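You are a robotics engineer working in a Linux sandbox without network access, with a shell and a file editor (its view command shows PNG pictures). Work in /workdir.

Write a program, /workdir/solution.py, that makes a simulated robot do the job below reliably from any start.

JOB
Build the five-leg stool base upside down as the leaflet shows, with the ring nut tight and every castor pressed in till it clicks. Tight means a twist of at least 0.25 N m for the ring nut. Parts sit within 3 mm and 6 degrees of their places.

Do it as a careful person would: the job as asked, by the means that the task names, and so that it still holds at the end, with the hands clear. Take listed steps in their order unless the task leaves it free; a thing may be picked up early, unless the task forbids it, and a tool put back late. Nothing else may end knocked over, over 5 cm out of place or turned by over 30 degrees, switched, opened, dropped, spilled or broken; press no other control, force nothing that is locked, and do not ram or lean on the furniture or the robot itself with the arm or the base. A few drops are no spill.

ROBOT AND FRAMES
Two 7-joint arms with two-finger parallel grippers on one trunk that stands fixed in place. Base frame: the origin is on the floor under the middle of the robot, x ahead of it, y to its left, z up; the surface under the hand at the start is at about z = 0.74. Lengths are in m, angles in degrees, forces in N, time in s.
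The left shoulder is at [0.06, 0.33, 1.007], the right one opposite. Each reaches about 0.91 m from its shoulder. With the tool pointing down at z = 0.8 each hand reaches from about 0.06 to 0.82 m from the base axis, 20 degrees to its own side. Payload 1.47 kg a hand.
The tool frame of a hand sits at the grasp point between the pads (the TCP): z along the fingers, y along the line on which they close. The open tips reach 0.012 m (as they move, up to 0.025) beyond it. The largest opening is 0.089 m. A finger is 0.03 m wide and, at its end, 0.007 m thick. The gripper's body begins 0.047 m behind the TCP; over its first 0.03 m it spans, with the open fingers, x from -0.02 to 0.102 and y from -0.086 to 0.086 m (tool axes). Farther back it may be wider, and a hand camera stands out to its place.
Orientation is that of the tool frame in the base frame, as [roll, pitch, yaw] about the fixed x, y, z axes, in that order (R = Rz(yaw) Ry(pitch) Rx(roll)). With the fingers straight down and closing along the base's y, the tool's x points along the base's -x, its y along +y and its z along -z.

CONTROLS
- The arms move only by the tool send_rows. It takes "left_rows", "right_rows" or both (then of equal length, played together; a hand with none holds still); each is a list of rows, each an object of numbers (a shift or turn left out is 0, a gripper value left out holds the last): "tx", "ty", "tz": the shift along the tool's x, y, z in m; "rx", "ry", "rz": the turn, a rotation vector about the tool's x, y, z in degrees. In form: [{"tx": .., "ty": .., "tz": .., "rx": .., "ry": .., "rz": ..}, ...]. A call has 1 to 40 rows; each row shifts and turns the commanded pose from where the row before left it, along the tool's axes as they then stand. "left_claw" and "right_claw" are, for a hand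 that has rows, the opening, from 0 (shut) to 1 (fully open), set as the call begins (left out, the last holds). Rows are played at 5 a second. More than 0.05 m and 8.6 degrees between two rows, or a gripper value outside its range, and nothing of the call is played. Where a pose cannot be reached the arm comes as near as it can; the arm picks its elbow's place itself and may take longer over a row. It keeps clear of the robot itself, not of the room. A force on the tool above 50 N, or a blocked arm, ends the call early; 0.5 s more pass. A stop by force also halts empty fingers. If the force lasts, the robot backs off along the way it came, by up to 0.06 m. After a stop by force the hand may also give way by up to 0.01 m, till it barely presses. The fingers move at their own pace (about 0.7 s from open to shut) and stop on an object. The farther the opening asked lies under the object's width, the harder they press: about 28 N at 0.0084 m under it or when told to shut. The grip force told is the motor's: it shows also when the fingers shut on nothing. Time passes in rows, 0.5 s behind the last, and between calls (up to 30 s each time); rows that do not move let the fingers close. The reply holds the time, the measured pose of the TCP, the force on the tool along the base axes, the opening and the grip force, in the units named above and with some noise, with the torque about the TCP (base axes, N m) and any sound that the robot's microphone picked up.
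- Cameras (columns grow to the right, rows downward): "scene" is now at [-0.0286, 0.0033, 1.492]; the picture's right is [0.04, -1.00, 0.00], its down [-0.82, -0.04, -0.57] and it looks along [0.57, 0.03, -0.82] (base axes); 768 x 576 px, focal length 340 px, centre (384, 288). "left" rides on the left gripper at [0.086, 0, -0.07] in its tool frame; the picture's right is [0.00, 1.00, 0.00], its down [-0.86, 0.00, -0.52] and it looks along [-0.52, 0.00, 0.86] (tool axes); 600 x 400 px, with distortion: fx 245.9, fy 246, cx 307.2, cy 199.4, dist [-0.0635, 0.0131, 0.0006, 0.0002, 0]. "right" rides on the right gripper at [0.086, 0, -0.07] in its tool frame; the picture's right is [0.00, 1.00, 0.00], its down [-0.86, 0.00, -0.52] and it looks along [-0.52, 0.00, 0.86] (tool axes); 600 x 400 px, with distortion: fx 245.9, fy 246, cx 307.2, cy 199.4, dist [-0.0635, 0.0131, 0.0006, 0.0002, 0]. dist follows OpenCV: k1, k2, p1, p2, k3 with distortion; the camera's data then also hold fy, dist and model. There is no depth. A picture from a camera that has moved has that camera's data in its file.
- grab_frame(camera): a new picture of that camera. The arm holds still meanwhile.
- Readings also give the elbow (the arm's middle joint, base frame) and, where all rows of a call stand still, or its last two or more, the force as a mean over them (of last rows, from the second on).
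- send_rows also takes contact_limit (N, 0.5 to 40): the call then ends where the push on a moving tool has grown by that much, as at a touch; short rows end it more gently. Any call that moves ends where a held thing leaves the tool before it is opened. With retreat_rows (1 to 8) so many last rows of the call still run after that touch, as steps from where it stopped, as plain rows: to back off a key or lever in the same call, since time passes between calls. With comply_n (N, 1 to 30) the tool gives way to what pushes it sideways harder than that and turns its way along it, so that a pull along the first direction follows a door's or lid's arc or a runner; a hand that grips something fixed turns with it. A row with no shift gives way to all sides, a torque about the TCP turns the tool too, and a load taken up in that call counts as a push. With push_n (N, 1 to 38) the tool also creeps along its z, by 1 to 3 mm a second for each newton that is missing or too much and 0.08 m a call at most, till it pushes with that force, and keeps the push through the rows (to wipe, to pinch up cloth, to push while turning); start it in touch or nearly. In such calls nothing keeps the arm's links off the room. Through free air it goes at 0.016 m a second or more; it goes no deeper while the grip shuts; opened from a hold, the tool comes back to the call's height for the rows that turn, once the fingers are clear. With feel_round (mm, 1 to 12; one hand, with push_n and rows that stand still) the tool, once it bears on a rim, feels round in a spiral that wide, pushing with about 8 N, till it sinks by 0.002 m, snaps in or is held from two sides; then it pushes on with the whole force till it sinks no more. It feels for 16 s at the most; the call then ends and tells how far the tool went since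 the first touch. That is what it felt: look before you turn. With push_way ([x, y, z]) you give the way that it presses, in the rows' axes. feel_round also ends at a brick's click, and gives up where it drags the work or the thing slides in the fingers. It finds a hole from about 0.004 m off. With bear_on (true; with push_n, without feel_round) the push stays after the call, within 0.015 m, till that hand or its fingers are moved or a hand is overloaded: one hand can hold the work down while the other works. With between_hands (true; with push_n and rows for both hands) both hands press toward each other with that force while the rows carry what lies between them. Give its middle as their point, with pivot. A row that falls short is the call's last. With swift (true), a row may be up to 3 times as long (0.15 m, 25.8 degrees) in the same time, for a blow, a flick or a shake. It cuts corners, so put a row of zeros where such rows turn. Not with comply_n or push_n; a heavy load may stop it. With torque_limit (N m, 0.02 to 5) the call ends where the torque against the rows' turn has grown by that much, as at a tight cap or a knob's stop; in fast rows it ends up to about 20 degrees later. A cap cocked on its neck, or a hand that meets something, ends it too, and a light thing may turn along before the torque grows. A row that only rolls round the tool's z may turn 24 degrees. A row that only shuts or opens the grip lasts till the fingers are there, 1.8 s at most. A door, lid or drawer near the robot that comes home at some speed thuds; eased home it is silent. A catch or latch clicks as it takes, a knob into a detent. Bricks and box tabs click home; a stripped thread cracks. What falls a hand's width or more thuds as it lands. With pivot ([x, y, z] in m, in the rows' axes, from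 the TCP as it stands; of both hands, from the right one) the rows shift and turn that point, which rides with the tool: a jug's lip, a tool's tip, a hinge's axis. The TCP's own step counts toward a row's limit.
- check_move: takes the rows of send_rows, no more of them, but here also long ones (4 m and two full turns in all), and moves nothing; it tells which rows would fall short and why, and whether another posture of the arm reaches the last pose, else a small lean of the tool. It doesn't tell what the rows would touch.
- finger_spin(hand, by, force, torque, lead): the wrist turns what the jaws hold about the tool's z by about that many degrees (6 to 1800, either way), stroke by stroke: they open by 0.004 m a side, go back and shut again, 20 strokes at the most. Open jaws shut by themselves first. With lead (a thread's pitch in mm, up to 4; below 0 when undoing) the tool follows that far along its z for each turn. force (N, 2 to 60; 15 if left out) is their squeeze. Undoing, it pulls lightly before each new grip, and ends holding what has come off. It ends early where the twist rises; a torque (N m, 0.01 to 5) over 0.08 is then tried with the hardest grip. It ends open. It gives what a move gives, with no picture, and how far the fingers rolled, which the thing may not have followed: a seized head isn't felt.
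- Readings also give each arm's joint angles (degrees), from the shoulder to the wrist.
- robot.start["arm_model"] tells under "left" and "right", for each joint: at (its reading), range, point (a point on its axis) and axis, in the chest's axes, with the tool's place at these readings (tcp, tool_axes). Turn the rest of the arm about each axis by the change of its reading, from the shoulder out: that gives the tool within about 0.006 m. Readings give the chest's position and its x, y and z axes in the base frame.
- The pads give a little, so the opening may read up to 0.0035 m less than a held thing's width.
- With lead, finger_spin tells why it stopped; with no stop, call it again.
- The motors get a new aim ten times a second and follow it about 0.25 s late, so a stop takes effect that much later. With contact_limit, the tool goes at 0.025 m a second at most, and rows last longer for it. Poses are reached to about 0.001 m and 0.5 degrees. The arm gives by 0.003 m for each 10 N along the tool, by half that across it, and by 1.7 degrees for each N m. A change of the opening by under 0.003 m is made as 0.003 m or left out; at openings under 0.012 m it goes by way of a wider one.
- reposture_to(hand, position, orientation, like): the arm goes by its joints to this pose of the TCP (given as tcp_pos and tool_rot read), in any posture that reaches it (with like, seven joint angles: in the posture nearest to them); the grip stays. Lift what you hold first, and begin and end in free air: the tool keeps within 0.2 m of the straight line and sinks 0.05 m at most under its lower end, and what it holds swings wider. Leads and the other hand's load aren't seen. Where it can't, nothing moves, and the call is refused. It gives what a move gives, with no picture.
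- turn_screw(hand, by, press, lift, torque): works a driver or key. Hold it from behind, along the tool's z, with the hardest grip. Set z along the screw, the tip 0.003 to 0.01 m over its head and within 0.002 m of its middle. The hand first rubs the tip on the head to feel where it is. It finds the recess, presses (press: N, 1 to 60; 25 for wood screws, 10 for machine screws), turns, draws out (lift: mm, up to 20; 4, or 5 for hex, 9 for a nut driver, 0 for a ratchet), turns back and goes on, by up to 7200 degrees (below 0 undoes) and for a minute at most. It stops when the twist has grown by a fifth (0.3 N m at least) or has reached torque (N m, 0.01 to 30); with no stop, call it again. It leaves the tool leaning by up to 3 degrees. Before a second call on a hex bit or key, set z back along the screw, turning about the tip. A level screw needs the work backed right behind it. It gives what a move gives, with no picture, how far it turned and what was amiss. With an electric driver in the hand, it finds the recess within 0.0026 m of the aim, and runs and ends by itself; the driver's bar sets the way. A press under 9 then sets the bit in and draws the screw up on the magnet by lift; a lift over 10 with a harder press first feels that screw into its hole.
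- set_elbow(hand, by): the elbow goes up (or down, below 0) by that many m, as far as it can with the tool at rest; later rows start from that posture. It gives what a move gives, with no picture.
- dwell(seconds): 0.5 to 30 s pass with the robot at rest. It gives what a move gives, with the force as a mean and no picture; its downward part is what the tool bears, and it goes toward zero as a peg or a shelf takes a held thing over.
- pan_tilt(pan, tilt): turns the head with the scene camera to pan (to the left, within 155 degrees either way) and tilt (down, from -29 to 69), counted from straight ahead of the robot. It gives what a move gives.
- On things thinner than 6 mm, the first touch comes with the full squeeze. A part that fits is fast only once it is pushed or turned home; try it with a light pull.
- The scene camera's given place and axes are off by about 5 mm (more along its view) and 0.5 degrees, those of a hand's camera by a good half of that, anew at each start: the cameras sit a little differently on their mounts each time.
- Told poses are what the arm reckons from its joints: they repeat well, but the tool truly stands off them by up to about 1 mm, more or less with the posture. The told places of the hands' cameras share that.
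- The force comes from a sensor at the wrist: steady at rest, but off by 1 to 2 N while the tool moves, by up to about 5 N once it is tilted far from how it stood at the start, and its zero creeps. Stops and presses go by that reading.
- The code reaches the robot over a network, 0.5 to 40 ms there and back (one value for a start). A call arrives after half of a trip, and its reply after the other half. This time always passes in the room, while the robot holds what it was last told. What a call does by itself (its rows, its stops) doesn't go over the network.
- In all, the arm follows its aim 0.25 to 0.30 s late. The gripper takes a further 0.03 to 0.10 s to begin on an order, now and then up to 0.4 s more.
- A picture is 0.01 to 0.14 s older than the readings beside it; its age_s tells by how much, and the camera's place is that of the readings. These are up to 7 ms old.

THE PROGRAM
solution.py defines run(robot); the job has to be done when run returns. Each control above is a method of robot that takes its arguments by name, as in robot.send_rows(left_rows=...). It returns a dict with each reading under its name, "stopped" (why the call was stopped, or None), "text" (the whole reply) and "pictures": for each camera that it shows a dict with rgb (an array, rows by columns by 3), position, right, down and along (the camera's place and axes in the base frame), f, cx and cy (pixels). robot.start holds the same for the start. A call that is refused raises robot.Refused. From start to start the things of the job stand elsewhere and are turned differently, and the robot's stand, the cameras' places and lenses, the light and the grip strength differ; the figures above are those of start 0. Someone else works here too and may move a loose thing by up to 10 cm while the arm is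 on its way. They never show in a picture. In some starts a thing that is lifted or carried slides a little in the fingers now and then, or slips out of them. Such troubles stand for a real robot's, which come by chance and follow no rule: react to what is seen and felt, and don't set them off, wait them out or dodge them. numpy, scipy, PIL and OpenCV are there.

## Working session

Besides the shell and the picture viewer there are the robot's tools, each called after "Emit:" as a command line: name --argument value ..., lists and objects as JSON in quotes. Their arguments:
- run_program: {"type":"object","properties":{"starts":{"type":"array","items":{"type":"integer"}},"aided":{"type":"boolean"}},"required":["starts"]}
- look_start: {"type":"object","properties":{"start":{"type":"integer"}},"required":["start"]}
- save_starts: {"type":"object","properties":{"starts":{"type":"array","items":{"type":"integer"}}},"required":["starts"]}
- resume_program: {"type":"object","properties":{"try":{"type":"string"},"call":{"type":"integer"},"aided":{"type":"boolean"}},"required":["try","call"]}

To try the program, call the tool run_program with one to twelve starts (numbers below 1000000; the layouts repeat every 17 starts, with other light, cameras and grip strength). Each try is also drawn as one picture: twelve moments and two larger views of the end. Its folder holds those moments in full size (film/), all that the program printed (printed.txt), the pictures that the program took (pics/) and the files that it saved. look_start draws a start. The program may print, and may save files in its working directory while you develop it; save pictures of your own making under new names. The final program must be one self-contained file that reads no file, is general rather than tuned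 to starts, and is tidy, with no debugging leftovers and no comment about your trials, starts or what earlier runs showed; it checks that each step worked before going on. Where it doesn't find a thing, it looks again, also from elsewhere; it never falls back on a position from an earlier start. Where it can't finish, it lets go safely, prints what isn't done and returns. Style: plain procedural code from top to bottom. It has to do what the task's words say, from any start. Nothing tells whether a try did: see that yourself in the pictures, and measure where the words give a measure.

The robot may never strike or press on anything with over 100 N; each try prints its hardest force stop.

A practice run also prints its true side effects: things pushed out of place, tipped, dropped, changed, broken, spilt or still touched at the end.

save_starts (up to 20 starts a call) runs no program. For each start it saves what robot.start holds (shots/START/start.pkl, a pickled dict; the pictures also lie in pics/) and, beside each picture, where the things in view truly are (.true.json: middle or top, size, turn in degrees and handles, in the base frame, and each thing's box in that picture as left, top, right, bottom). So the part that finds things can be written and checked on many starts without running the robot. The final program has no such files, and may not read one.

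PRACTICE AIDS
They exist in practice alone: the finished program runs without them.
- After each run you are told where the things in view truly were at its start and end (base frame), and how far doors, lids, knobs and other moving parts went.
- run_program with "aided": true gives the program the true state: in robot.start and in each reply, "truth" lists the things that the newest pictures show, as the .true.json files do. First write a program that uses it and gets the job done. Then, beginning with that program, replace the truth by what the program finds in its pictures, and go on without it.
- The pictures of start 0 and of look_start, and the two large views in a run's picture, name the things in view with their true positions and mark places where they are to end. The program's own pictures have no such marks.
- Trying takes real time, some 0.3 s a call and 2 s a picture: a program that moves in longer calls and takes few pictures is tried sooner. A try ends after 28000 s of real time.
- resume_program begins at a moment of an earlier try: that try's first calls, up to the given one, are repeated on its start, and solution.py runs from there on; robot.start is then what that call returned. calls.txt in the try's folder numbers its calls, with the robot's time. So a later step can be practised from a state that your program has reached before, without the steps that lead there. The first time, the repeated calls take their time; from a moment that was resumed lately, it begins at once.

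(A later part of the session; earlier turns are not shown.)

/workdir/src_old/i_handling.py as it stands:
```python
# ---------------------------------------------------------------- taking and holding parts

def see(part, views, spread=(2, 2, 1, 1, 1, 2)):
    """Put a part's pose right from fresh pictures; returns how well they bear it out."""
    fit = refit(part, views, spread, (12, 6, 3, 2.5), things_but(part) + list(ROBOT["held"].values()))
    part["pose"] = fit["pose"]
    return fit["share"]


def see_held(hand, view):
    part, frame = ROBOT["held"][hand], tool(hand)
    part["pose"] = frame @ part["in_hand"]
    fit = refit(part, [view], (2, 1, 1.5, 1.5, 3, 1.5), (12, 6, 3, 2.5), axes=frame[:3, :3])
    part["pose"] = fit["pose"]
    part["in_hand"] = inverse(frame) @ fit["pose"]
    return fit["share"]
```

```bash
cd /workdir && cat src/i_handling.py
```

```text
# ---------------------------------------------------------------- taking and placing parts

# How high over its place a part is held while it is lined up.
LOOK_FROM = {"hub": 0.03, "leg": 0.043, "plate": 0.036, "nut": 0.02, "insert": 0.023, "castor": 0.06}
PLAY = (0.3, 0.3, 0.2, 0.1, 0.1, 1.5)


def fit_together(part, views, *extra):
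    """A part fitted to fresh pictures together with what is fitted to it, and with extra riders."""
    riders = [(rider, PLAY) for rider in riders_of(part) if all(rider is not more for more, _ in extra)] + list(extra)
    spread = (3, 3, 0.05, 0.02, 0.02, 1 if part["state"] == "built" else 3) if part["firm"] else (3, 3, 2, 4, 4, 4)
    return refit(part, views, spread, CLOSE_UP, things_but(part, *(rider for rider, _ in riders)), riders=riders)


def see(part, views):
    """Put a part's pose right from fresh pictures; False where they don't show it."""
    fit = fit_together(part, views) if views else {"share": 0}
    if fit["share"] > 0.33:
        move(part, fit["pose"])
    return fit["share"] > 0.33


def see_held(hand, view):
    """Find how a part sits in the fingers; if it has slid, look for it farther from where it was gripped."""
    part, frame = ROBOT["held"][hand], tool(hand)
    loosely = part["grasp"]["use"] == "fetch"
    spread = (2, 2, 2, 6, 6, 6) if loosely else (1.2, 1, 1.5, 1, 2, 1)

    def fitted(slide):
        guess = {"kind": part["kind"], "pose": frame @ slide @ part["gripped"]}
        return refit(guess, [{**view, "load": []}], spread, CLOSE_UP, axes=frame[:3, :3])

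    fit = fitted(np.eye(4))
    if fit["share"] < 0.42:
        slides = [shift(x, 0, z) for x in (-0.004, 0, 0.004) for z in (-0.004, 0, 0.004, 0.008)]
        if loosely:
            slides = [turn(X, roll) @ turn(Z, yaw) for roll in (-20, 0, 20) for yaw in (-20, 0, 20)]
        slid = max((fitted(slide @ turn(Y, pitch)) for slide in slides for pitch in range(-30, 31, 10)),
                   key=lambda trial: trial["share"])
        if slid["share"] > fit["share"] + 0.06:
            fit, part["gripped"] = slid, inverse(frame) @ slid["pose"]
    if fit["share"] > 0.2:
        part["in_hand"] = inverse(frame) @ fit["pose"]
    part["pose"] = frame @ part["in_hand"]
    return fit["share"] > 0.2


def approach(hand, target, width):
    """Bring the open hand to a short way before a grasp; False where there is no way."""
    if other(hand) not in ROBOT["held"]:
        park(other(hand))
    set_opening(hand, width)
    return travel(hand, target @ shift(z=-0.075), target)


def close_in(hand, target):
    """The last part of the way to a grasp, ready to stop at a touch; then the fingers shut."""
    glide(hand, target @ shift(z=-0.045))
    glide(hand, target, contact_limit=5)
    require(length(tool(hand)[:3, 3] - target[:3, 3]) < 0.004, f"the {hand} hand met something")
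    set_opening(hand, 0)


def back_off(hand, width):
    set_opening(hand, width)
    glide(hand, tool(hand) @ shift(z=-0.065))


def grip(hand, part, grasp):
    """Shut a hand on a part; False where the arm has no way to it."""
    part["shunned"].append((hand, part["pose"] @ grasp["pose"]))
    if not approach(hand, part["pose"] @ grasp["pose"], grasp["open"]):
        return False
    require(see(part, [look(hand)]), f"the {part['kind']} is not where it was")
    close_in(hand, part["pose"] @ grasp["pose"])
    least = 0.6 * grasp["width"] if grasp["use"] == "fetch" else grasp["width"] - 0.005
    require(least < opening(hand) < grasp["open"] - 0.005, f"the {part['kind']} was not gripped well")
    in_hand = inverse(tool(hand)) @ part["pose"]
    miss = (in_hand - inverse(grasp["pose"]))[:3, 3]
    if opening(hand) < grasp["width"] + 0.003:
        in_hand = shift(miss[0], 0, miss[2]) @ inverse(grasp["pose"])
    part.update(grasp=grasp, gripped=in_hand, in_hand=in_hand, shunned=[], firm=False)
    ROBOT["held"][hand] = part
    return True


def pick(hand, part, grasp):
    """Take a part from where it lies or from the other hand; False where the arm has no way to it."""
    giver = holder_of(part)
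    if not grip(hand, part, grasp):
        return False
    if giver:
        del ROBOT["held"][giver]
        back_off(giver, 0.06)
        park(giver)
    else:
        axis = part["pose"][:3, 2] if part["pose"][2, 2] > 0.85 and part["kind"] == "castor" else Z
        glide(hand, shift(*0.03 * axis) @ tool(hand), step=0.008)
        glide(hand, shift(z=0.04) @ tool(hand))
    require(opening(hand) > 0.005, f"the {part['kind']} slipped out")
    return True


def tool_over(hand, place, height):
    return shift(z=height) @ pose_of(place) @ inverse(ROBOT["held"][hand]["in_hand"])


def offset_from(hand, place):
    """Where the held part stands from its place."""
    return (tool(hand) @ ROBOT["held"][hand]["in_hand"] - pose_of(place))[:3, 3]


def hover(hand, place):
    """Carry the held part to a little over its place; False where there is no way."""
    height = max(0.055, 0.025 + LOOK_FROM[ROBOT["held"][hand]["kind"]] * bool(place["base"]))
    return travel(hand, tool_over(hand, place, 0 if place["giver"] else height), tool_over(hand, place, 0))


def carry(hand, places):
    """Carry the held part to the easiest of these places that there is a way to."""
    return next((place for place in by_ease(hand, places)[:12] if hover(hand, place)), None)


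def line_up(hand, place):
    """Put the held part in line over its seat, by what the hand's camera shows of both."""
    part, base, height = ROBOT["held"][hand], place["base"], LOOK_FROM[ROBOT["held"][hand]["kind"]]
    for attempt in range(4):
        view = look(hand)
        require(see_held(hand, view), f"the {part['kind']} does not show in the {hand} hand")
        if not see(base, [view]) and attempt == 0:
            require(see(base, look_around(hand, pose_of(place)[:3, 3], 0.26, 2)), f"the {base['kind']} has moved")
            require(hover(hand, place), f"there is no free way for the {hand} arm")
        offset = offset_from(hand, place)
        if length(offset[:2]) < 0.0005 and offset[2] < height + 0.003:
            return
        glide(hand, tool_over(hand, place, height))


def lower(hand, place, beyond):
    """Lower the part till it touches or is beyond its seat by so much; where it catches early, feel for the hole."""
    part = ROBOT["held"][hand]
    if part["kind"] == "castor":
        glide(hand, tool_over(hand, place, 0.03))
    glide(hand, tool_over(hand, place, -beyond), step=0.004, contact_limit=5, comply_n=2)
    for _ in range(2):
        if offset_from(hand, place)[2] > 0.005:
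            play(hand, [{}] * 5, push_n=8, feel_round=4, push_way=(-tool(hand)[2, :3]).tolist())
        if offset_from(hand, place)[2] > 0.003:
            glide(hand, shift(z=-offset_from(hand, place)[2] - beyond) @ tool(hand), 0.004, contact_limit=7, comply_n=2)
    require(offset_from(hand, place)[2] < 0.005, f"the {part['kind']} did not go in")


def let_go(hand):
    part = ROBOT["held"].pop(hand)
    part["pose"] = tool(hand) @ part["in_hand"]
    back_off(hand, part["grasp"]["open"] + 0.002)


def put(hand, place):
    """Set the part that hovers over a place down there; one that is held out for the other hand stays."""
    part = ROBOT["held"][hand]
    see_held(hand, look(hand))
    if place["giver"]:
        return
    glide(hand, tool_over(hand, place, 0.025))
    glide(hand, tool_over(hand, place, -0.012), step=0.003, contact_limit=3)
    let_go(hand)
    part.update(pose=pose_of(place), firm=part["kind"] != "castor" and pose_of(place)[2, 2] > 0.999)
    if not (part["firm"] and see(part, [look(hand)])):
        hunt(part)


def bring(part, goals):
    """Get a part over one of the goals, by stopovers if need be: the hand that holds it, and the goal."""
    for _ in range(10):
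        chosen = plan(part, goals)
        if not chosen:
            make_room(part, goals)
            continue
        hand, grasp, stops = chosen
        if pick(hand, part, grasp):
            place = carry(hand, goals + stops) or carry(hand, stopovers(part))
            require(place, f"there is no place for the {part['kind']}")
            if any(place is goal for goal in goals):
                return hand, place
            put(hand, place)
    raise Failed(f"the {part['kind']} cannot be brought to its place")


def ease_of(part):
    """The least effort of taking a part, with a stopover counted in where the grasp cannot fit it."""
    grasps = GRASPS[part["kind"]]
    return (pick_efforts(part, grasps, things_but(part)) + STOP_COST * ~used_to(grasps, "fit")).min()


def make_room(part, goals):
    """Move aside the loose part that is most in the way."""
    skin = MODELS[part["kind"]]["skin"][:200]
    points = np.vstack([apply(part["pose"], skin), apply(pose_of(goals[0]), skin)])
    loose = without(parts_of("leg", "plate", "nut", "insert", "castor", state="loose"), part)
    gaps = [gap_to([thing], points, 0.1).min() + np.isinf(ease_of(thing)) for thing in loose]
    require(min(gaps, default=1) < 0.08, f"the {part['kind']} is out of reach")
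    put_aside(loose[int(np.argmin(gaps))])


def put_aside(part):
    """Lay a part down away from where it is and from where the legs are to go."""
    ghosts = [{"kind": "leg", "pose": parts_of("hub")[0]["pose"] @ seat} for seat in LEG_SEATS]
    places = table_places(part, things_but() + ghosts)
    require(places and plan(part, places), f"the {part['kind']} is in the way")
    put(*bring(part, places))


def find_stool():
    """See that the hub stands where it was; if not, find it anew, by its legs once it has some."""
    hub = parts_of("hub")[0]
    before, legs = hub["pose"], parts_of("leg", state="built")
    if not legs:
        return hunt(hub)
    for leg in legs:
        move(leg, before @ leg["seat"])
    views = look_around(nearer_hand(before[:3, 3]), before[:3, 3], 0.3, 3)
    if see(hub, views):
        return
    views += look_everywhere()
    for leg in find(whole_table(views), "leg", 5, parts_of(*BOARDS)):
        move(hub, min((leg["pose"] @ inverse(seat) for seat in LEG_SEATS), key=lambda frame: turn_between(frame, before)))
        if see(hub, best_views(views, hub["pose"][:3, 3], 3)):
            return
    move(hub, before)
    raise Failed("the stool is not to be found")


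def recover(part, thoroughly):
    """After a mishap: draw the hands back, set down what they hold, and find the stool and the part again."""
    hub, lost = parts_of("hub")[0], [part] + without(ROBOT["held"].values(), part)
    for hand in HANDS:
        if hand in ROBOT["held"] and opening(hand) < 0.005:
            held = ROBOT["held"].pop(hand)
            held["pose"] = tool(hand) @ held["in_hand"]
        if hand not in ROBOT["held"] and tool(hand)[2, 3] < ROOM["table"] + 0.2:
            back_off(hand, max(opening(hand) + 0.012, 0.04))
    for hand in list(ROBOT["held"]):
        if glide(hand, shift(z=0.05) @ tool(hand), step=0.005, contact_limit=15):
            let_go(hand)
    if not holder_of(hub):
        find_stool()
    for hand, held in list(ROBOT["held"].items()):
        place = carry(hand, table_places(held, things_but()))
        require(place, f"there is no place for the {held['kind']}")
        put(hand, place)
        lost = without(lost, held)
    for thing in without(lost, hub):
        if thing["state"] == "loose":
            hunt(thing)
    if thoroughly:
        look_again()
```

```bash
cd /workdir && cat src/j_job.py; cat dev_common.py; cat lg.sh
```

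```text
# ---------------------------------------------------------------- the survey

COUNTS = {"tray": 1, "board": 1, "hub": 1, "plate": 1, "nut": 1, "leg": 5, "insert": 5, "castor": 5}


def guess_room(view):
    """The table's front edge and the wall at its right, roughly, from the head's first picture."""
    xs, ys = np.arange(0.12, 1.2, 0.003), np.arange(-0.75, 0.8, 0.003)
    spots = pixels(view, apply(inverse(camera_of(view)), grid_of(xs, ys, ROOM["table"])))
    image = np.log(sample(view["rgb"].astype(np.float32), spots).mean(2) + 10)
    step = np.median(ndimage.gaussian_filter1d(image[:, (ys > -0.15) & (ys < 0.3)], 1, axis=0, order=1), axis=1)
    front = xs[(xs < 0.5) & (step >= min(0.08, step[xs < 0.5].max()))][-1]
    crease = np.median(ndimage.gaussian_filter1d(image[(xs > front + 0.02) & (xs < front + 0.75)], 2.5, order=2), axis=0)
    ROOM.update(front=front, wall=ys[np.argmax(crease * (ys < -0.42))] + 0.012,
                leaflet=shift(front + 0.44, 0.05, ROOM["table"]) @ turn(Y, 30))


def measure_room(volume):
    """The front edge, the wall and the leaflet, from the pictures of the whole table."""
    edges = volume["paints"][PAINTS.index("edge"), 0]
    xs, ys = (low + VOXEL * np.arange(size) for low, size in zip(volume["low"], edges.shape))
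    across = np.median(edges[:, (ys > -0.2) & (ys < 0.4)], 1) * (np.abs(xs - ROOM["front"]) < 0.03)
    along = np.median(edges[(xs > ROOM["front"]) & (xs < ROOM["front"] + 0.5)], 0) * (np.abs(ys - ROOM["wall"]) < 0.03)
    if across.max() > 40:
        ROOM["front"] = xs[across > across.max() / 2][-1] - 0.004
    if along.max() > 20:
        ROOM["wall"] = ys[along > along.max() / 2].mean() + 0.006
    frames = [frame for _, frame in guesses(volume, "leaflet") if frame[0, 3] > ROOM["front"] + 0.35]
    if frames:
        leaflet = {"kind": "leaflet", "pose": frames[0]}
        ROOM["leaflet"] = refit(leaflet, volume["views"], (10, 10, 1, 0.2, 1, 3), (16, 10, 6, 3))["pose"]


def note_parts(volume, *kinds):
    """Add the parts of these kinds that are still missing, as far as the pictures show them."""
    for kind in kinds:
        if len(parts_of(kind)) < COUNTS[kind]:
            ROOM["parts"] += find(volume, kind, COUNTS[kind] - len(parts_of(kind)), things_but())


def missing_kinds():
    return [kind for kind, count in COUNTS.items() if len(parts_of(kind)) < count]


def look_for_missing(views):
    """Look more closely at one stretch of the table after another while parts are missing."""
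    for x, y in ((0.1, ROOM["wall"] + 0.12), (0.38, ROOM["wall"] + 0.12), (0.42, -0.15), (0.1, -0.1),
                 (0.42, 0.45), (0.12, 0.5), (0.3, 0.15)):
        if missing_kinds():
            point = np.array([ROOM["front"] + x, y, ROOM["table"]])
            views = views + look_around(nearer_hand(point), point, 0.3, 3)
            note_parts(paint_volume(views, point[:2] - 0.22, point[:2] + 0.22), *missing_kinds())


def survey():
    """Find the room and the hub, learn from the hub how the cameras sit, then find the other parts."""
    for _ in range(4):
        ROOM["parts"] = []
        views = look_everywhere()
        volume = whole_table(views)
        measure_room(volume)
        note_parts(volume, "hub")
        for hub in parts_of("hub"):
            close = [look_around(hand, middle_of(hub), 0.23, 4) for hand in HANDS]
            if all(pictures and calibrate(pictures, hub) for pictures in close):
                note_found(hub, level_fit(hub, close[0] + close[1], []))
                calibrate(views[-1:], hub)
                views += close[0] + close[1]
                note_parts(whole_table(views), *COUNTS)
                look_for_missing(views)
                return
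    raise Failed("the hub is not to be found")


# ---------------------------------------------------------------- the steps

def choose_site():
    """Where to build: clear of other things, on the table, and with every socket in easy reach."""
    sites = np.array([shift(x, y, ROOM["table"]) @ turn(Z, yaw) for x in ROOM["front"] + np.arange(0.16, 0.32, 0.01)
                      for y in np.arange(-0.08, 0.2, 0.01) for yaw in range(0, 72, 6)])
    points = apply(sites, np.array([(seat @ shift(x, 0, 0.008))[:3, 3] for seat in LEG_SEATS
                                    for x in np.linspace(0.02, 0.2024, 10)]))
    sockets = points[:, 9::10]

    def short(values, least, scale):
        return (np.maximum(0, least - values) / scale) ** 2

    cost = short(gap_to(parts_of(*BOARDS), points).min(1), 0.034, 0.005)
    cost += short(sockets[..., 0].min(1), ROOM["front"] + 0.005, 0.012)
    cost += short(room_gap(sockets + 0.12 * Z).min(1), 0.11, 0.025)
    for part in parts_of("plate", "nut", "insert", "castor"):
        cost += np.minimum(8, short(gap_to([part], points, 0.05).min(1), 0.045, 0.008))
    cost += short(gap_to(parts_of("leg"), sites[:, :3, 3] + 0.01 * Z, 0.1), 0.09, 0.005)
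    reaches = [length((sockets - shoulder(hand))[..., :2]) for hand in HANDS]
    left, right = (short(0.66, reach, 0.08) + short(0.76, reach, 0.02) + short(reach, 0.34, 0.06) for reach in reaches)
    cost += np.minimum(left + 1.5, right).sum(1)
    best = np.argsort(cost)[:180:3]
    seats = (sites[best, None] @ np.array(LEG_SEATS) @ CASTOR_SEAT).reshape(-1, 4, 4)
    pressing = efforts(seats, PRESSING, parts_of(*BOARDS)).min((0, 2)).reshape(-1, 5)
    return sites[best[np.argmin(cost[best] + np.minimum(pressing, 50).sum(1))]]


def persist(step, part):
    """Do a step with a part, and try again after a mishap."""
    for attempt in range(7):
        try:
            if attempt:
                recover(part, attempt in (2, 5))
            return step(part)
        except Failed as trouble:
            print(f"Trouble: {trouble}.")
    raise Failed(f"the {part['kind']} could not be fitted")


def next_part(kind):
    """The loose part of this kind that is easiest to take; legs that lie in the way come first."""
    if len(parts_of(kind)) == COUNTS[kind] == 1:
        return parts_of(kind)[0]
    if not parts_of(kind, state="loose"):
        note_parts(whole_table(look_everywhere()), kind)
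        look_for_missing([])
    loose, ghosts = parts_of(kind, state="loose"), [{"kind": "leg", "pose": pose_of(slot)} for slot in free_slots()]
    require(loose, f"a {kind} is not to be found")

    def trouble(part):
        return min(ease_of(part), 20) + 200 * gap_to(ghosts, apply(part["pose"], MODELS[kind]["skin"][:200]), 0.03).min()

    return min(loose, key=trouble) if loose[1:] else loose[0]


def free_slots():
    hub = parts_of("hub")[0]
    slots = [place_at(seat, hub) for seat in LEG_SEATS]
    return [slot for slot in slots if all(leg["kind"] != "leg" or turn_between(leg["pose"], pose_of(slot)) > 30
                                          for leg in riders_of(hub))]


def next_leg_for(kind):
    """The leg that still lacks a part of this kind and is hardest for the right hand to reach."""
    legs = [leg for leg in parts_of("leg") if all(rider["kind"] != kind for rider in riders_of(leg))]
    return max(legs, key=lambda leg: length((leg["pose"] @ SOCKET)[:3, 3] - shoulder("right")))


def any_way_round(seat, base):
    return [place_at(seat @ turn(Z, angle), base) for angle in ROUND]


def height_over_seat(hand, part, place):
    """How far a part that was let go stands over its seat, by the pictures; inf where they don't show it."""
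    views = [look(hand)]
    for _ in range(2):
        fits = []
        for height in (0, 0.005, 0.01):
            part["pose"] = shift(z=height) @ pose_of(place)
            fits.append(fit_together(place["base"], views, (part, (0.3, 0.3, 3, 0.3, 0.3, 1.5)))["riders"][-1])
        fit = max(fits, key=lambda fit: fit["share"])
        if fit["share"] > 0.33:
            height = fit["pose"][2, 3] - pose_of(place)[2, 3]
            part["pose"] = shift(z=height) @ pose_of(place)
            return height
        views = look_around(hand, pose_of(place)[:3, 3], 0.24, 2) or views
    part["pose"] = pose_of(place)
    return np.inf


def seat_under(part, places, height):
    """The place, if any, at which the part already stands, up to height over it."""
    def holds(place):
        miss = (part["pose"] - pose_of(place))[:3, 3]
        return length(miss[:2]) < 0.005 and -0.015 < miss[2] < height and turn_between(part["pose"], pose_of(place)) < 10

    return next(filter(holds, places), None)


def note_built(part, place):
    part.update(pose=pose_of(place), base=place["base"], seat=place["seat"], state="built", firm=True)


def set_hub(hub):
    site = choose_site()
    put(*bring(hub, [place_at(site @ turn(Z, 72 * k)) for k in range(5)]))
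    require(length((hub["pose"] - site)[:3, 3]) < 0.01, "the hub is not at its place")


def drop_in(part, seats, allowed, beyond):
    """Lower a part till it is so far beyond one of its seats, let go, and see that it lies there."""
    place = seat_under(part, seats, allowed)
    if not place:
        goals = [{**seat, "seat": seat["seat"] @ shift(z=max(0, -beyond))} for seat in seats]
        hand, goal = bring(part, goals)
        line_up(hand, goal)
        lower(hand, goal, max(0, beyond))
        let_go(hand)
        place = next(seat for seat, above in zip(seats, goals) if above is goal)
        require(height_over_seat(hand, part, place) < allowed, f"the {part['kind']} does not lie in its place")
    note_built(part, place)


def fit_leg(leg):
    def gap(slot, things):
        return gap_to(things, apply(pose_of(slot), MODELS["leg"]["skin"][:400])).min()

    others = without(parts_of("leg", "plate", "nut", "insert", "castor", state="loose"), leg)
    while all(gap(slot, others) < 0.006 for slot in free_slots()):
        put_aside(min(others, key=lambda thing: gap(free_slots()[0], [thing])))
    drop_in(leg, [slot for slot in free_slots() if gap(slot, others) >= 0.006], 0.0025, 0.004)


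def fit_plate(plate):
    drop_in(plate, any_way_round(shift(z=0.046), parts_of("hub")[0]), 0.0025, 0.004)


def start_nut(nut):
    drop_in(nut, any_way_round(shift(z=0.068), parts_of("hub")[0]), 0.004, 0.001)


def steady(legs, degrees, hands, room=0.0):
    """Shut a hand round the outer half of one of these legs, swinging it in its slot; returns that hand.

    Room may be left round the hub's axis for the other hand.
    """
    swung = shift(0.015) @ turn(Z, degrees) @ shift(-0.015)
    grasps = [{**grasp, "open": grasp["open"] + 0.016} for grasp in GRASPS["leg"] if grasp["use"] == "carry"]
    cost = efforts([leg["pose"] @ swung for leg in legs], grasps, things_but(*legs))
    cost[[hand not in hands for hand in HANDS]] = np.inf
    for k, grasp in enumerate(grasps):
        points = apply(LEG_SEATS[0] @ grasp["pose"], np.vstack([hand_points(0.03), [(-0.05, 0, -0.3), (0.05, 0, -0.3)]]))
        cost[..., k] -= 2 * grasp["cost"]
        if length(points[points[:, 2] > 0.085, :2]).min() < room or grasp["pose"][0, 3] < 0.09:
            cost[..., k] = np.inf
    for side, which, best in zip(*np.unravel_index(np.argsort(cost, None)[:6], cost.shape)):
        hand, leg, grasp = HANDS[side], legs[which], grasps[best]
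        if np.isfinite(cost[side, which, best]) and approach(hand, leg["pose"] @ swung @ grasp["pose"], grasp["open"]):
            require(see(leg, [look(hand)]), "a leg is not where it was")
            close_in(hand, leg["pose"] @ swung @ grasp["pose"])
            require(opening(hand) > 0.02, "the leg was not gripped")
            move(leg, leg["pose"] @ swung)
            return hand
    raise Failed("a leg cannot be held")


def screw_nut(nut):
    """One hand holds a leg at the end of its play while the other turns the nut down till it is tight."""
    hub, hand = nut["base"], nearer_hand(nut["pose"][:3, 3])
    legs = [leg for leg in parts_of("leg") if leg["pose"][1, 0] * ROBOT["arm"][hand]["side"] > 0.2]
    helper = steady(legs, 2.2, [other(hand)], 0.125)
    depth = GRASPS["nut"][0]["pose"][2, 3]
    heading = heading_of(hub["pose"][:3, 3] - shoulder(hand)) + 120

    def start(rise):
        return downward((*hub["pose"][:2, 3], nut["pose"][2, 3] + depth + rise), heading)

    set_opening(hand, 0.07)
    go(hand, start(0.06), start(0))
    close_in(hand, start(0))
    for _ in range(16):
        require(abs(opening(hand) - 0.055) < 0.004, "the nut was not gripped")
        before = tool(hand)[2, 3]
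        stopped = play(hand, [{"rz": 6}] * 40, push_n=2, torque_limit=0.2)
        nut["pose"] = shift(z=tool(hand)[2, 3] - before) @ nut["pose"]
        if stopped and twist_up(hand):
            break
        set_opening(hand, 0.07)
        require(swing(hand, start(0), postures_for(hand, start(0)[None], near=joints(hand))[0][0]), "the wrist is stuck")
        set_opening(hand, 0)
    else:
        raise Failed("the nut does not get tight")
    back_off(hand, 0.07)
    height = height_over_seat(hand, nut, place_at(shift(z=0.062), hub))
    park(hand)
    back_off(helper, 0.055)
    require(height < 0.002, "the nut is not down on the plate")


def twist_up(hand):
    """Turn on in small steps till the wrist keeps a twist well over the one asked for."""
    twists = []
    for _ in range(10):
        play(hand, [{"rz": 1}] * 2 + [{}] * 3)
        twists.append(reading(hand, "wrist_torque")[2])
        if min(twists[-2:]) > 0.4 and twists[1:]:
            return True
    return False


def fit_insert(insert):
    drop_in(insert, any_way_round(INSERT_SEAT, next_leg_for("insert")), 0.004, -0.01)


SWIVELS = np.arange(-180, 181, 15)


def swivel_efforts(castor, seat):
    """For each hand, swivel and grasp: the effort of turning a castor in its socket till it trails outward."""
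    cost = efforts([pose_of(seat) @ turn(Z, angle) for angle in SWIVELS], PRESSING, things_but(castor))
    for half in (cost[:, 12:], cost[:, 12::-1]):
        half[:] = np.maximum.accumulate(half, axis=1)
    return cost + np.abs(SWIVELS)[:, None] / 90


def swivel(castor, seat):
    """Grip a castor that stands in its socket, and turn it till it trails outward; returns the hand."""
    angle = heading_of((inverse(pose_of(seat)) @ castor["pose"])[:3, 0])
    castor.update(pose=pose_of(seat) @ shift(z=0.0015) @ turn(Z, angle), firm=True)
    cost = swivel_efforts(castor, seat)[:, np.abs(SWIVELS - angle).argmin()]
    for side, best in zip(*np.unravel_index(np.argsort(cost, None)[:4], cost.shape)):
        hand = HANDS[side]
        if np.isfinite(cost[side, best]) and grip(hand, castor, PRESSING[best]):
            rest = heading_of((inverse(tool(hand) @ castor["in_hand"]) @ pose_of(seat))[:3, 0])
            rest, count = (rest + angle + 180) % 360 - 180 - angle, int(abs(angle) / 6) + 2
            row = dict(zip(("rx", "ry", "rz"), (tool(hand)[2, :3] * rest / count).tolist()))
            play(hand, [row] * count + [{}], pivot=castor["in_hand"][:3, 3].tolist())
            require(turn_between(tool(hand) @ castor["in_hand"], pose_of(seat)) < 5, "the castor did not turn")
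            return hand
    raise Failed("the castor cannot be turned")


def fit_castor(castor):
    """Stand a castor in its socket, turn it to trail outward if it doesn't, and press it till it clicks."""
    seat = place_at(CASTOR_SEAT, next_leg_for("castor"))
    goals = [seat] + [place_at(CASTOR_SEAT @ turn(Z, angle), seat["base"], STOP_COST + cost, ("fit", "carry"))
                      for angle, cost in zip(SWIVELS, swivel_efforts(castor, seat).min((0, 2))) if np.isfinite(cost)]
    place, ROBOT["heard"] = seat_under(castor, goals[1:], 0.008), ""
    if not place:
        hand, place = bring(castor, goals)
        line_up(hand, place)
        lower(hand, place, 0.0)
        if place is not seat:
            let_go(hand)
    if place is not seat:
        hand = swivel(castor, seat)
    for force in (30, 38):
        if "snap" not in ROBOT["heard"]:
            glide(hand, shift(z=-0.03) @ tool(hand), step=0.002, contact_limit=force)
    require("snap" in ROBOT["heard"], "the castor did not click")
    let_go(hand)
    note_built(castor, seat)


def crooked_legs(hub):
    """The legs that have swung in their slots, each with the degrees by which it has."""
    centre = hub["pose"][:3, 3] + 0.03 * Z
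    views = look_around(nearer_hand(centre), centre, 0.31, 4)
    for leg in parts_of("leg"):
        move(leg, hub["pose"] @ leg["seat"])
    require(see(hub, views), "the stool is not where it was")
    crooked = []
    for leg, fit in zip(riders_of(hub), fit_together(hub, views)["riders"]):
        if leg["kind"] == "leg":
            require(fit["share"] > 0.25, "a leg does not show in its slot")
            crooked.append((leg, heading_of((inverse(leg["pose"]) @ fit["pose"])[:3, 0])))
            move(leg, fit["pose"])
    return [(leg, degrees) for leg, degrees in crooked if abs(degrees) > 0.8]


def straighten_legs(hub):
    """The legs have some play in their slots: bring those that have swung back to the middle of it."""
    for _ in range(3):
        crooked = crooked_legs(hub)
        if not crooked:
            return
        for leg, degrees in crooked:
            back_off(steady([leg], -degrees, HANDS), 0.055)


def give_up():
    """Set down whatever is still held, gently."""
    for hand in list(ROBOT["held"]):
        glide(hand, shift(z=ROOM["table"] - tool(hand)[2, 3]) @ tool(hand), step=0.005, contact_limit=4)
        let_go(hand)


def begin(robot):
    ROBOT.update(link=robot, now=robot.start, mount={camera: np.eye(4) for camera in (*HANDS, "scene")})
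    learn_arms(robot.start)
    guess_room(make_view("scene", robot.start["pictures"]["scene"]))
    travel("left", rest_pose("left"))
    park("right")
    park("left")


def steps():
    """The leaflet's steps, each with the kind of part that it is about."""
    return ([(set_hub, "hub")] + [(fit_leg, "leg")] * 5 + [(fit_plate, "plate"), (start_nut, "nut"), (screw_nut, "nut")]
            + [(straighten_legs, "hub")] + [(fit_insert, "insert")] * 5 + [(fit_castor, "castor")] * 5
            + [(straighten_legs, "hub")])


def run(robot):
    try:
        begin(robot)
        survey()
        for step, kind in steps():
            persist(step, next_part(kind))
        print("The stool base is built.")
    except Failed as trouble:
        print(f"Not done: {trouble}.")
        give_up()
    for hand in HANDS:
        travel(hand, rest_pose(hand))
import pickle, json, glob, sys, time, os, traceback
for f in sorted(glob.glob(SRC+'/[a-z]_*.py')): exec(compile(open(f).read(),f,'exec'))
DEV={'calls':0,'pics':0,'log':open('dev.txt','w',1),'t0':time.time()}
def dlog(*a): print(f"[{DEV['calls']} t{ROBOT['now']['t']:.0f}]",*a,file=DEV['log'])
def r1(x,k=1000): return np.round(np.asarray(x)*k,1).tolist()
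def six(T): return r1(T[:3,3])+r1(Rotation.from_matrix(T[:3,:3]).as_rotvec(degrees=True),1)
def dsix(A,B): return r1(B[:3,3]-A[:3,3])+r1(Rotation.from_matrix(B[:3,:3]@A[:3,:3].T).as_rotvec(degrees=True),1)
_command=command
def command(name,**a):
    DEV['calls']+=1
    try: r=_command(name,**a)
    except ROBOT['link'].Refused as e: dlog('    REFUSED',name,str(e)[:200]); raise
    if name=='grab_frame':
        DEV['pic']=r['pictures'][a['camera']]; DEV['truth']=r.get('truth'); return r
    h=a.get('hand') or ('left' if 'left_rows' in a else 'right')
    extra={k:(np.round(v,2).tolist()) for k,v in a.items() if not k.endswith('rows') and k not in('hand','like','position','orientation')}
    txt=' | '.join(l for l in r['text'].split('\n') if not l.startswith(('left','right','t:','chest','head ')))
    if r.get('stopped') or name not in('send_rows','reposture_to') or any(k in a for k in('contact_limit','push_n','comply_n','torque_limit')) or 'heard' in r['text'] or 'short' in txt:
        dlog('     ',name if name!='send_rows' else '',h,extra,'F',r1(reading(h,'contact_force'),1),'w',r1(opening(h)),'z',r1(tool(h)[2,3]),'Tz',reading(h,'wrist_torque')[2],txt[:200])
    if name=='reposture_to':
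        d=np.abs(np.array(a['like'])-reading(h,'joint angles')).max()
        if d>8: dlog('      POSTURE off by',round(d),h,r1(a['like'],1),r1(reading(h,'joint angles'),1))
    return r
_make_view=make_view
def make_view(camera,picture):
    v=_make_view(camera,picture); v['call']=DEV['calls']; return v
def gam(rgb,g=0.7): return (255*(rgb[:,:,::-1]/255.)**g).astype(np.uint8)
def shot(view,parts,name='',s=1.5):
    im=cv2.resize(gam(view['rgb']),None,fx=s,fy=s,interpolation=cv2.INTER_CUBIC); cam=camera_of(view)
    for k,part in enumerate(parts):
        T=inverse(cam)@part['pose']; pts,_=seen_edges(view,part['kind'],T,[p for p in parts if p is not part])
        for u in (pixels(view,apply(T,pts))+.5)*s-.5: cv2.circle(im,(int(u[0]*8),int(u[1]*8)),6,((0,0,255),(0,255,0),(255,0,0))[min(k,2)],-1,cv2.LINE_AA,3)
    cv2.putText(im,f"{view['call']} {name}",(5,20),0,.7,(0,255,255),2); cv2.imwrite(f"o{view['call']:04d}{name}.jpg",im)
def slim(v): return {k:x for k,x in v.items() if k not in('paints','slopes')}
def fat(v):
    smooth=cv2.GaussianBlur(v['rgb'].astype(np.float32),(0,0),0.7); v['slopes']=[np.rint(cv2.Sobel(smooth,cv2.CV_32F,dx,1-dx,scale=2)).astype(np.int16) for dx in (1,0)]; return v
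def state(): return (DEV['calls'],ROOM,{k:ROBOT[k] for k in ROBOT if k not in('link','now')},{k:x for k,x in ROBOT['now'].items() if k not in('pictures','truth')})
def checkpoint(name): pickle.dump(state(),open(f'ck_{name}.pkl','wb'))
def restore(robot,path):
    n,room,rob,_=pickle.load(open(path,'rb')); DEV['calls']=n; ROOM.update(room); ROBOT.update(rob); ROBOT['link']=robot; ROBOT['now']=robot.start
def case(name,part,views): pickle.dump((state(),[k for k,p in enumerate(ROOM['parts']) if p is part],[slim(v) for v in views]),open(f"c{DEV['calls']:04d}{name}.pkl",'wb'))
_refit=refit
def refit(*a,**k):
    r=_refit(*a,**k); DEV['shares'].append(round(float(r["share"]),2)); DEV['last']=r; return r
DEV['shares']=[]
_see=see
def see(part,views,*a,**k):
    DEV['shares']=[]; T=part['pose']; case('see',part,views[:4]); ok=_see(part,views,*a,**k)
    dlog('    see',part['kind'],ok,DEV['shares'][:8],dsix(T,part['pose']))
    if views: shot(views[0],[part]+riders_of(part)+[p for p in ROBOT['held'].values() if p is not part],'see')
    return ok
_see_held=see_held
def see_held(hand,view):
    DEV['shares']=[]; p=ROBOT['held'][hand]; T=p['gripped']; case('held',p,[view])
    try: return _see_held(hand,view)
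    finally: dlog('    held',p['kind'],DEV['shares'][:1],max(DEV['shares']),dsix(T,p['in_hand']),'w',r1(opening(hand))); shot(view,[p],'held')
_hos=height_over_seat
def height_over_seat(hand,part,place):
    DEV['shares']=[]; r=_hos(hand,part,place); dlog('    height',part['kind'],r1(r),DEV['shares'],round(DEV['last']['riders'][-1]['share'],2)); return r
_grip=grip
def grip(hand,part,grasp):
    T=part['pose']@grasp['pose']; dlog('  grip',hand,part['kind'],r1(part['pose'][:3,3]),r1(part['pose'][2,:3],1),grasp['use'],'cost %.1f lean %.0f w %.0f'%(grasp['cost'],angle_between(T[:3,2],-Z),1000*grasp['width'])); r=_grip(hand,part,grasp); dlog('    gripped',r,'w',r1(opening(hand))); return r
_line_up=line_up
def line_up(hand,place):
    T=tool_over(hand,place,0); dlog('  line_up',(place['base'] or {}).get('kind'),r1(pose_of(place)[:3,3]),'lean %.0f cost %.1f'%(angle_between(T[:3,2],-Z),place['cost'])); _line_up(hand,place); dlog('    offset',r1(offset_from(hand,place)))
_lower=lower
def lower(hand,place,*a):
    try: _lower(hand,place,*a)
    finally: dlog('    lowered',r1(offset_from(hand,place)))
def traced(name):
    f=globals()[name]
    def g(*a,**k):
        if name[:4] in('fit_','set_','star','scre','stra'): checkpoint(f"{DEV['calls']:04d}{name}")
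        dlog(name.upper(),*[x['kind'] for x in a if isinstance(x,dict) and 'kind' in x],'real %.0f cpu %.0f'%(time.time()-DEV['t0'],time.process_time()))
        try: return f(*a,**k)
        except Failed as e: dlog('FAILED',name,e); raise
    globals()[name]=g
for name in 'survey set_hub fit_leg fit_plate start_nut screw_nut straighten_legs fit_insert fit_castor recover hunt make_room put_aside steady swivel look_again find_stool give_up'.split():
    if name in globals(): traced(name)
_survey=survey
def survey():
    _survey(); dlog('room',r1([ROOM['front'],ROOM['wall']]),six(ROOM['leaflet']),[six(m) for m in ROBOT['mount'].values()])
    for k in COUNTS: dlog('  ',k,*[f"{r1(middle_of(p))}/{p['share']:.2f}{'F'*p['firm']}" for p in parts_of(k)])
_crooked=crooked_legs
def crooked_legs(hub):
    r=_crooked(hub); dlog('    stool',[dsix(hub['pose']@l['seat'],l['pose'])[5] for l in parts_of('leg')],[round(float(f["share"]),2) for f in DEV['last']['riders']]); return r
_put=put
def put(hand,place):
    T=tool_over(hand,place,0); dlog('  put',r1(pose_of(place)[:3,3]),r1(pose_of(place)[2,:3],1),'lean %.0f cost %.1f'%(angle_between(T[:3,2],-Z),place['cost']),place['giver'] or ''); _put(hand,place)
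_nf=note_found
def note_found(part,fit): dlog('    found',part['kind'],round(fit['share'],2),dsix(part['pose'],fit['pose']),fit.get('firm')); _nf(part,fit)
_twist=twist_up
def twist_up(hand):
    r=_twist(hand); dlog('    twist_up',r,reading(hand,'wrist_torque'),reading(other(hand),'contact_force')); return r
_run=run
def run(robot):
    try: _run(robot)
    except Exception: dlog(traceback.format_exc()); print(traceback.format_exc()[-400:])
    dlog('END real %.0f cpu %.0f'%(time.time()-DEV['t0'],time.process_time()))
#!/bin/bash
# lg.sh run from to
awk -v a=${2:-0} -v b=${3:-99999} '{n=substr($1,2)+0; if($1 !~ /^\[/ || (n>=a && n<=b)) print}' runs/$1/dev.txt | sed -e "s/stopped in row \([0-9]*\) ([a-z]* hand): the force on the tool changed by as much.*/STOP\1/" -e "s/stopped in row \([0-9]*\) ([a-z]* hand): the torque grew.*/TSTOP\1/" -e "s/'//g" -e 's/contact_limit/cl/; s/comply_n/cn/; s/-0\.0\([],]\)/0\1/g; s/\.0\([],]\)/\1/g; s/, / /g; s/   */  /g' | sed -E "s/np.float64\(([^)]*)\)/\1/g; s/^\[([0-9]+) t[0-9]+\] */\1 /; s/ real [0-9]+ cpu [0-9]+//; s/([ \[-])0\./\1./g" | cut -c1-${4:-200}
```

```bash
cd /workdir && cat runs/020_start46/printed.txt; grep -n "FAILED\|^\[.*\] FIT_\|RECOVER" runs/020_start46/dev.txt | cut -c1-110 | tail -32; echo; cat runs/020_start48/printed.txt; grep -n "FAILED\|^\[.*\] FIT_\|RECOVER" runs/020_start48/dev.txt | cut -c1-110 | tail -30
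```

```text
Trouble: the leg slipped out.
Trouble: the insert does not lie in its place.
Trouble: the insert does not lie in its place.
Trouble: the right arm was stopped on its way.
Trouble: the insert was not gripped well.
Trouble: a insert is not to be found.
Trouble: a insert is not to be found.
Trouble: a insert is not to be found.
Not done: the insert could not be fitted.
22:[85 t140] FIT_LEG leg real 260 cpu 48
36:[105 t167] FIT_LEG leg real 316 cpu 50
54:[132 t196] FIT_LEG leg real 352 cpu 52
70:[156 t224] FIT_LEG leg real 388 cpu 54
89:[183 t257] FIT_LEG leg real 427 cpu 56
96:[193 t285] FAILED fit_leg the leg slipped out
97:[193 t285] RECOVER leg real 460 cpu 68
102:[216 t314] FIT_LEG leg real 492 cpu 71
127:[260 t387] FIT_PLATE plate real 579 cpu 85
183:[406 t667] FIT_INSERT insert real 1017 cpu 99
205:[445 t734] FIT_INSERT insert real 1098 cpu 114
219:[466 t760] FAILED fit_insert the insert does not lie in its place
220:[466 t760] RECOVER insert real 1141 cpu 115
225:[490 t790] FIT_INSERT insert real 1186 cpu 117
239:[510 t812] FAILED fit_insert the insert does not lie in its place
240:[510 t812] RECOVER insert real 1223 cpu 118
247:[571 t876] FIT_INSERT insert real 1327 cpu 125
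257:[587 t903] FAILED fit_insert the right arm was stopped on its way
258:[587 t903] RECOVER insert real 1413 cpu 127
265:[648 t985] FIT_INSERT insert real 1579 cpu 146
269:[655 t1009] FAILED fit_insert the insert was not gripped well
270:[655 t1009] RECOVER insert real 1620 cpu 156
275:[715 t1081] FAILED hunt a insert is not to be found
276:[715 t1081] FAILED recover a insert is not to be found
277:[715 t1081] RECOVER insert real 1755 cpu 169
281:[771 t1151] FAILED hunt a insert is not to be found
282:[771 t1151] FAILED recover a insert is not to be found
283:[771 t1151] RECOVER insert real 1886 cpu 182
288:[827 t1224] FAILED hunt a insert is not to be found
289:[827 t1224] FAILED recover a insert is not to be found

Trouble: the insert does not lie in its place.
Trouble: the insert is not where it was.
Trouble: the insert is out of reach.
Trouble: the insert is out of reach.
Trouble: the insert is out of reach.
Trouble: the insert is out of reach.
Trouble: the insert is out of reach.
Not done: the insert could not be fitted.
50:[192 t286] FIT_LEG leg real 413 cpu 53
68:[219 t317] FIT_LEG leg real 450 cpu 54
82:[239 t343] FIT_LEG leg real 479 cpu 56
110:[294 t426] FIT_PLATE plate real 578 cpu 73
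164:[425 t669] FIT_INSERT insert real 916 cpu 90
186:[466 t745] FIT_INSERT insert real 1018 cpu 105
210:[509 t814] FAILED fit_insert the insert does not lie in its place
211:[509 t814] RECOVER insert real 1105 cpu 119
216:[531 t840] FIT_INSERT insert real 1141 cpu 120
219:[535 t844] FAILED fit_insert the insert is not where it was
220:[535 t844] RECOVER insert real 1148 cpu 121
228:[595 t908] FIT_INSERT insert real 1247 cpu 129
230:[595 t908] FAILED make_room the insert is out of reach
231:[595 t908] FAILED fit_insert the insert is out of reach
232:[595 t908] RECOVER insert real 1260 cpu 137
238:[648 t982] FIT_INSERT insert real 1371 cpu 144
240:[648 t982] FAILED make_room the insert is out of reach
241:[648 t982] FAILED fit_insert the insert is out of reach
242:[648 t982] RECOVER insert real 1380 cpu 153
248:[701 t1053] FIT_INSERT insert real 1496 cpu 161
250:[701 t1053] FAILED make_room the insert is out of reach
251:[701 t1053] FAILED fit_insert the insert is out of reach
252:[701 t1053] RECOVER insert real 1524 cpu 170
260:[793 t1175] FIT_INSERT insert real 1716 cpu 186
262:[793 t1175] FAILED make_room the insert is out of reach
263:[793 t1175] FAILED fit_insert the insert is out of reach
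264:[793 t1175] RECOVER insert real 1750 cpu 213
270:[847 t1267] FIT_INSERT insert real 1895 cpu 225
272:[847 t1267] FAILED make_room the insert is out of reach
273:[847 t1267] FAILED fit_insert the insert is out of reach
```

```bash
cd /workdir && ./lg.sh 020_start46 406 660 170; ls runs/020_start46 | grep -E "^o0(4[4-9]|5|6)" | tr '\n' ' '
```

```text
406 see hub True [.61] [.3 2 -.1 0 0 .6]
406 stool [.4 -.3 .3 .4 0] [.58 .67 .6 .58 .59 .58 .61]
406 FIT_INSERT insert
406 grip right insert [526.3 -403.4 751.9] [0 0 1] fit cost .0 lean 0 w 23
410 see insert True [.63] [-.1 -.6 0 0 0 0]
412 right {cl: 5} F [-.2 -.1 .5] w 34.8 z 798.3 Tz .02 
413 gripped True w 23.1
416 put [440 -120 740] [0 0 1] lean 0 cost 4.5 
418 held insert [.59] .59 [-1.7 -.1 -1.9 -.3 -.7 0] w 23.1
420 right {cl: 3} F [.3 .3 1.1] w 23.1 z 785.9 Tz .02 STOP10
424 see insert True [.55] [-.2 .5 0 0 0 0]
424 grip left insert [439.8 -119.5 740] [0 0 1] fit cost .2 lean 15 w 23
429 see insert True [.7] [-.9 -2.4 0 0 0 0]
431 left {cl: 5} F [-.1 -.1 -.2] w 34.8 z 785.7 Tz .0 
432 gripped True w 23.1
435 line_up leg [800.8 142.7 765.3] lean 15 cost .0
437 held insert [.53] .53 [-.1 .8 -1.1 0 0 0] w 23.1
437 see leg True [.54] [-2 -3.2 0 0 0 -.1]
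440 held insert [.57] .57 [-.2 .7 -1.6 .1 0 0] w 23.1
440 see leg True [.64] [-.6 .2 0 0 0 -.1]
440 offset [.4 .1 23]
441 left {cl: 5 cn: 2} F [0 0 -.2] w 23.1 z 809.7 Tz .0 
441 lowered [-.5 .1 .3]
445 height insert 3.6 [.58 .57 .56] .73
445 FIT_INSERT insert
445 grip right insert [596.5 -414.5 752] [0 0 1] fit cost .2 lean 15 w 23
450 see insert True [.71] [-.6 -.3 0 0 0 0]
452 right {cl: 5} F [0 .2 .1] w 34.1 z 798.0 Tz -.02 
453 gripped True w 22.9
456 line_up leg [804 -135.7 765.3] lean 15 cost .0
458 held insert [.52] .52 [-.4 -1.4 -1.4 .1 .1 0] w 22.9
458 see leg True [.6] [-2.5 1.8 0 0 0 -.3]
461 held insert [.53] .53 [-.4 -1.3 -1.5 .1 .3 0] w 22.9
461 see leg True [.62] [-.1 -.6 0 0 0 .1]
461 offset [-.2 0 22.7]
462 right {cl: 5 cn: 2} F [0 .1 .3] w 22.9 z 810.1 Tz .0 
462 lowered [0 .2 .1]
466 height insert 4.9 [.55 .55 .54] .71
466 FAILED fit_insert the insert does not lie in its place
466 RECOVER insert
468 FIND_STOOL
478 see hub True [.67] [-.2 -2.1 -.1 0 0 -.4]
478 HUNT insert
490 found insert .79 [.5 0 .8 0 0 0] True
490 FIT_INSERT insert
490 grip right insert [801.6 -134.8 761] [0 0 1] fit cost .2 lean 15 w 23
494 see insert True [.76] [.9 .5 0 0 0 0]
496 right {cl: 5} F [0 .4 .8] w 34.8 z 806.9 Tz -.01 
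497 gripped True w 22.9
500 line_up leg [801.9 -140.4 765.7] lean 15 cost .0
502 held insert [.49] .49 [-.1 -1 1 .3 .1 .1] w 22.9
502 see leg True [.56] [-2.2 4.5 0 0 0 .7]
505 held insert [.56] .56 [.3 -1 1.1 .2 .3 .1] w 22.9
505 see leg True [.59] [-.3 -.6 0 0 0 .3]
505 offset [-.4 0 22.9]
506 right {cl: 5 cn: 2} F [.3 -.2 .2] w 22.9 z 812.9 Tz -.01 
506 lowered [.2 -.4 -.4]
510 height insert 4.7 [.55 .55 .53] .72
510 FAILED fit_insert the insert does not lie in its place
510 RECOVER insert
512 FIND_STOOL
521 see hub True [.6] [.3 2.4 0 0 0 .6]
521 HUNT insert
531 found insert .79 [-.8 -.9 -20.4 0 0 0] True
531 LOOK_AGAIN
545 POSTURE off by 13 left [12.5 -3.2 0 121.6 8.7 42.8 -22.9] [-.9 -3.2 13.1 121.5 10.1 43 -24.1]
571 FIT_INSERT insert
571 grip right insert [800.8 -134.3 740] [0 0 1] fit cost .5 lean 30 w 23
575 see insert True [.42] [1.2 -.7 0 0 0 0]
577 right {cl: 5} F [.1 .1 -.2] w 34.8 z 784.1 Tz -.01 
578 gripped True w 28.8
581 line_up leg [803.7 -136.1 765.7] lean 30 cost .0
583 held insert [.29] .33 [1.3 1.6 1.3 .2 -2.2 .1] w 31.7
583 see leg False [.12] [0 0 0 0 0 0]
587 reposture_to right {} F [-.2 .6 -.5] w .0 z 926.6 Tz -.03 heard: thud | stopped (right hand): the held thing left the tool; the commanded pose is now the measured one
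587 POSTURE off by 38 right [22.3 46.1 0 65.1 -29.7 53.4 67.4] [20.1 37.1 -3.2 83.6 -14.4 29.7 29.1]
587 FAILED fit_insert the right arm was stopped on its way
587 RECOVER insert
589 FIND_STOOL
599 see hub False [.11] [0 0 0 0 0 0]
612 POSTURE off by 14 left [12.5 -3.2 0 121.6 8.7 42.8 -22.9] [-1.6 -3.4 13.8 121.6 10.1 42.9 -24]
638 see hub True [.5] [-1.2 1.7 -.1 0 0 0]
638 HUNT insert
648 found insert .46 [145.1 -105.5 -109.8 -132.2 -25.2 91.6] False
648 FIT_INSERT insert
648 grip right insert [928.9 -229.2 772.5] [-.9 .1 -.3] carry cost 1.5 lean 60 w 23
652 see insert True [.49] [-4.1 1.6 1.9 -1 -7.6 .8]
654 right {cl: 5} F [0 -.1 -.3] w 35.2 z 775.9 Tz .04 
655 FAILED fit_insert the insert was not gripped well
655 RECOVER insert
657 FIND_STOOL
o0440held.jpg o0440see.jpg o0450see.jpg o0458held.jpg o0458see.jpg o0461held.jpg o0461see.jpg o0472see.jpg o0494see.jpg o0502held.jpg o0502see.jpg o0505held.jpg o0505see.jpg o0515see.jpg o0575see.jpg o0583held.jpg o0583see.jpg o0593see.jpg o0596see.jpg o0652see.jpg o0661see.jpg 
```

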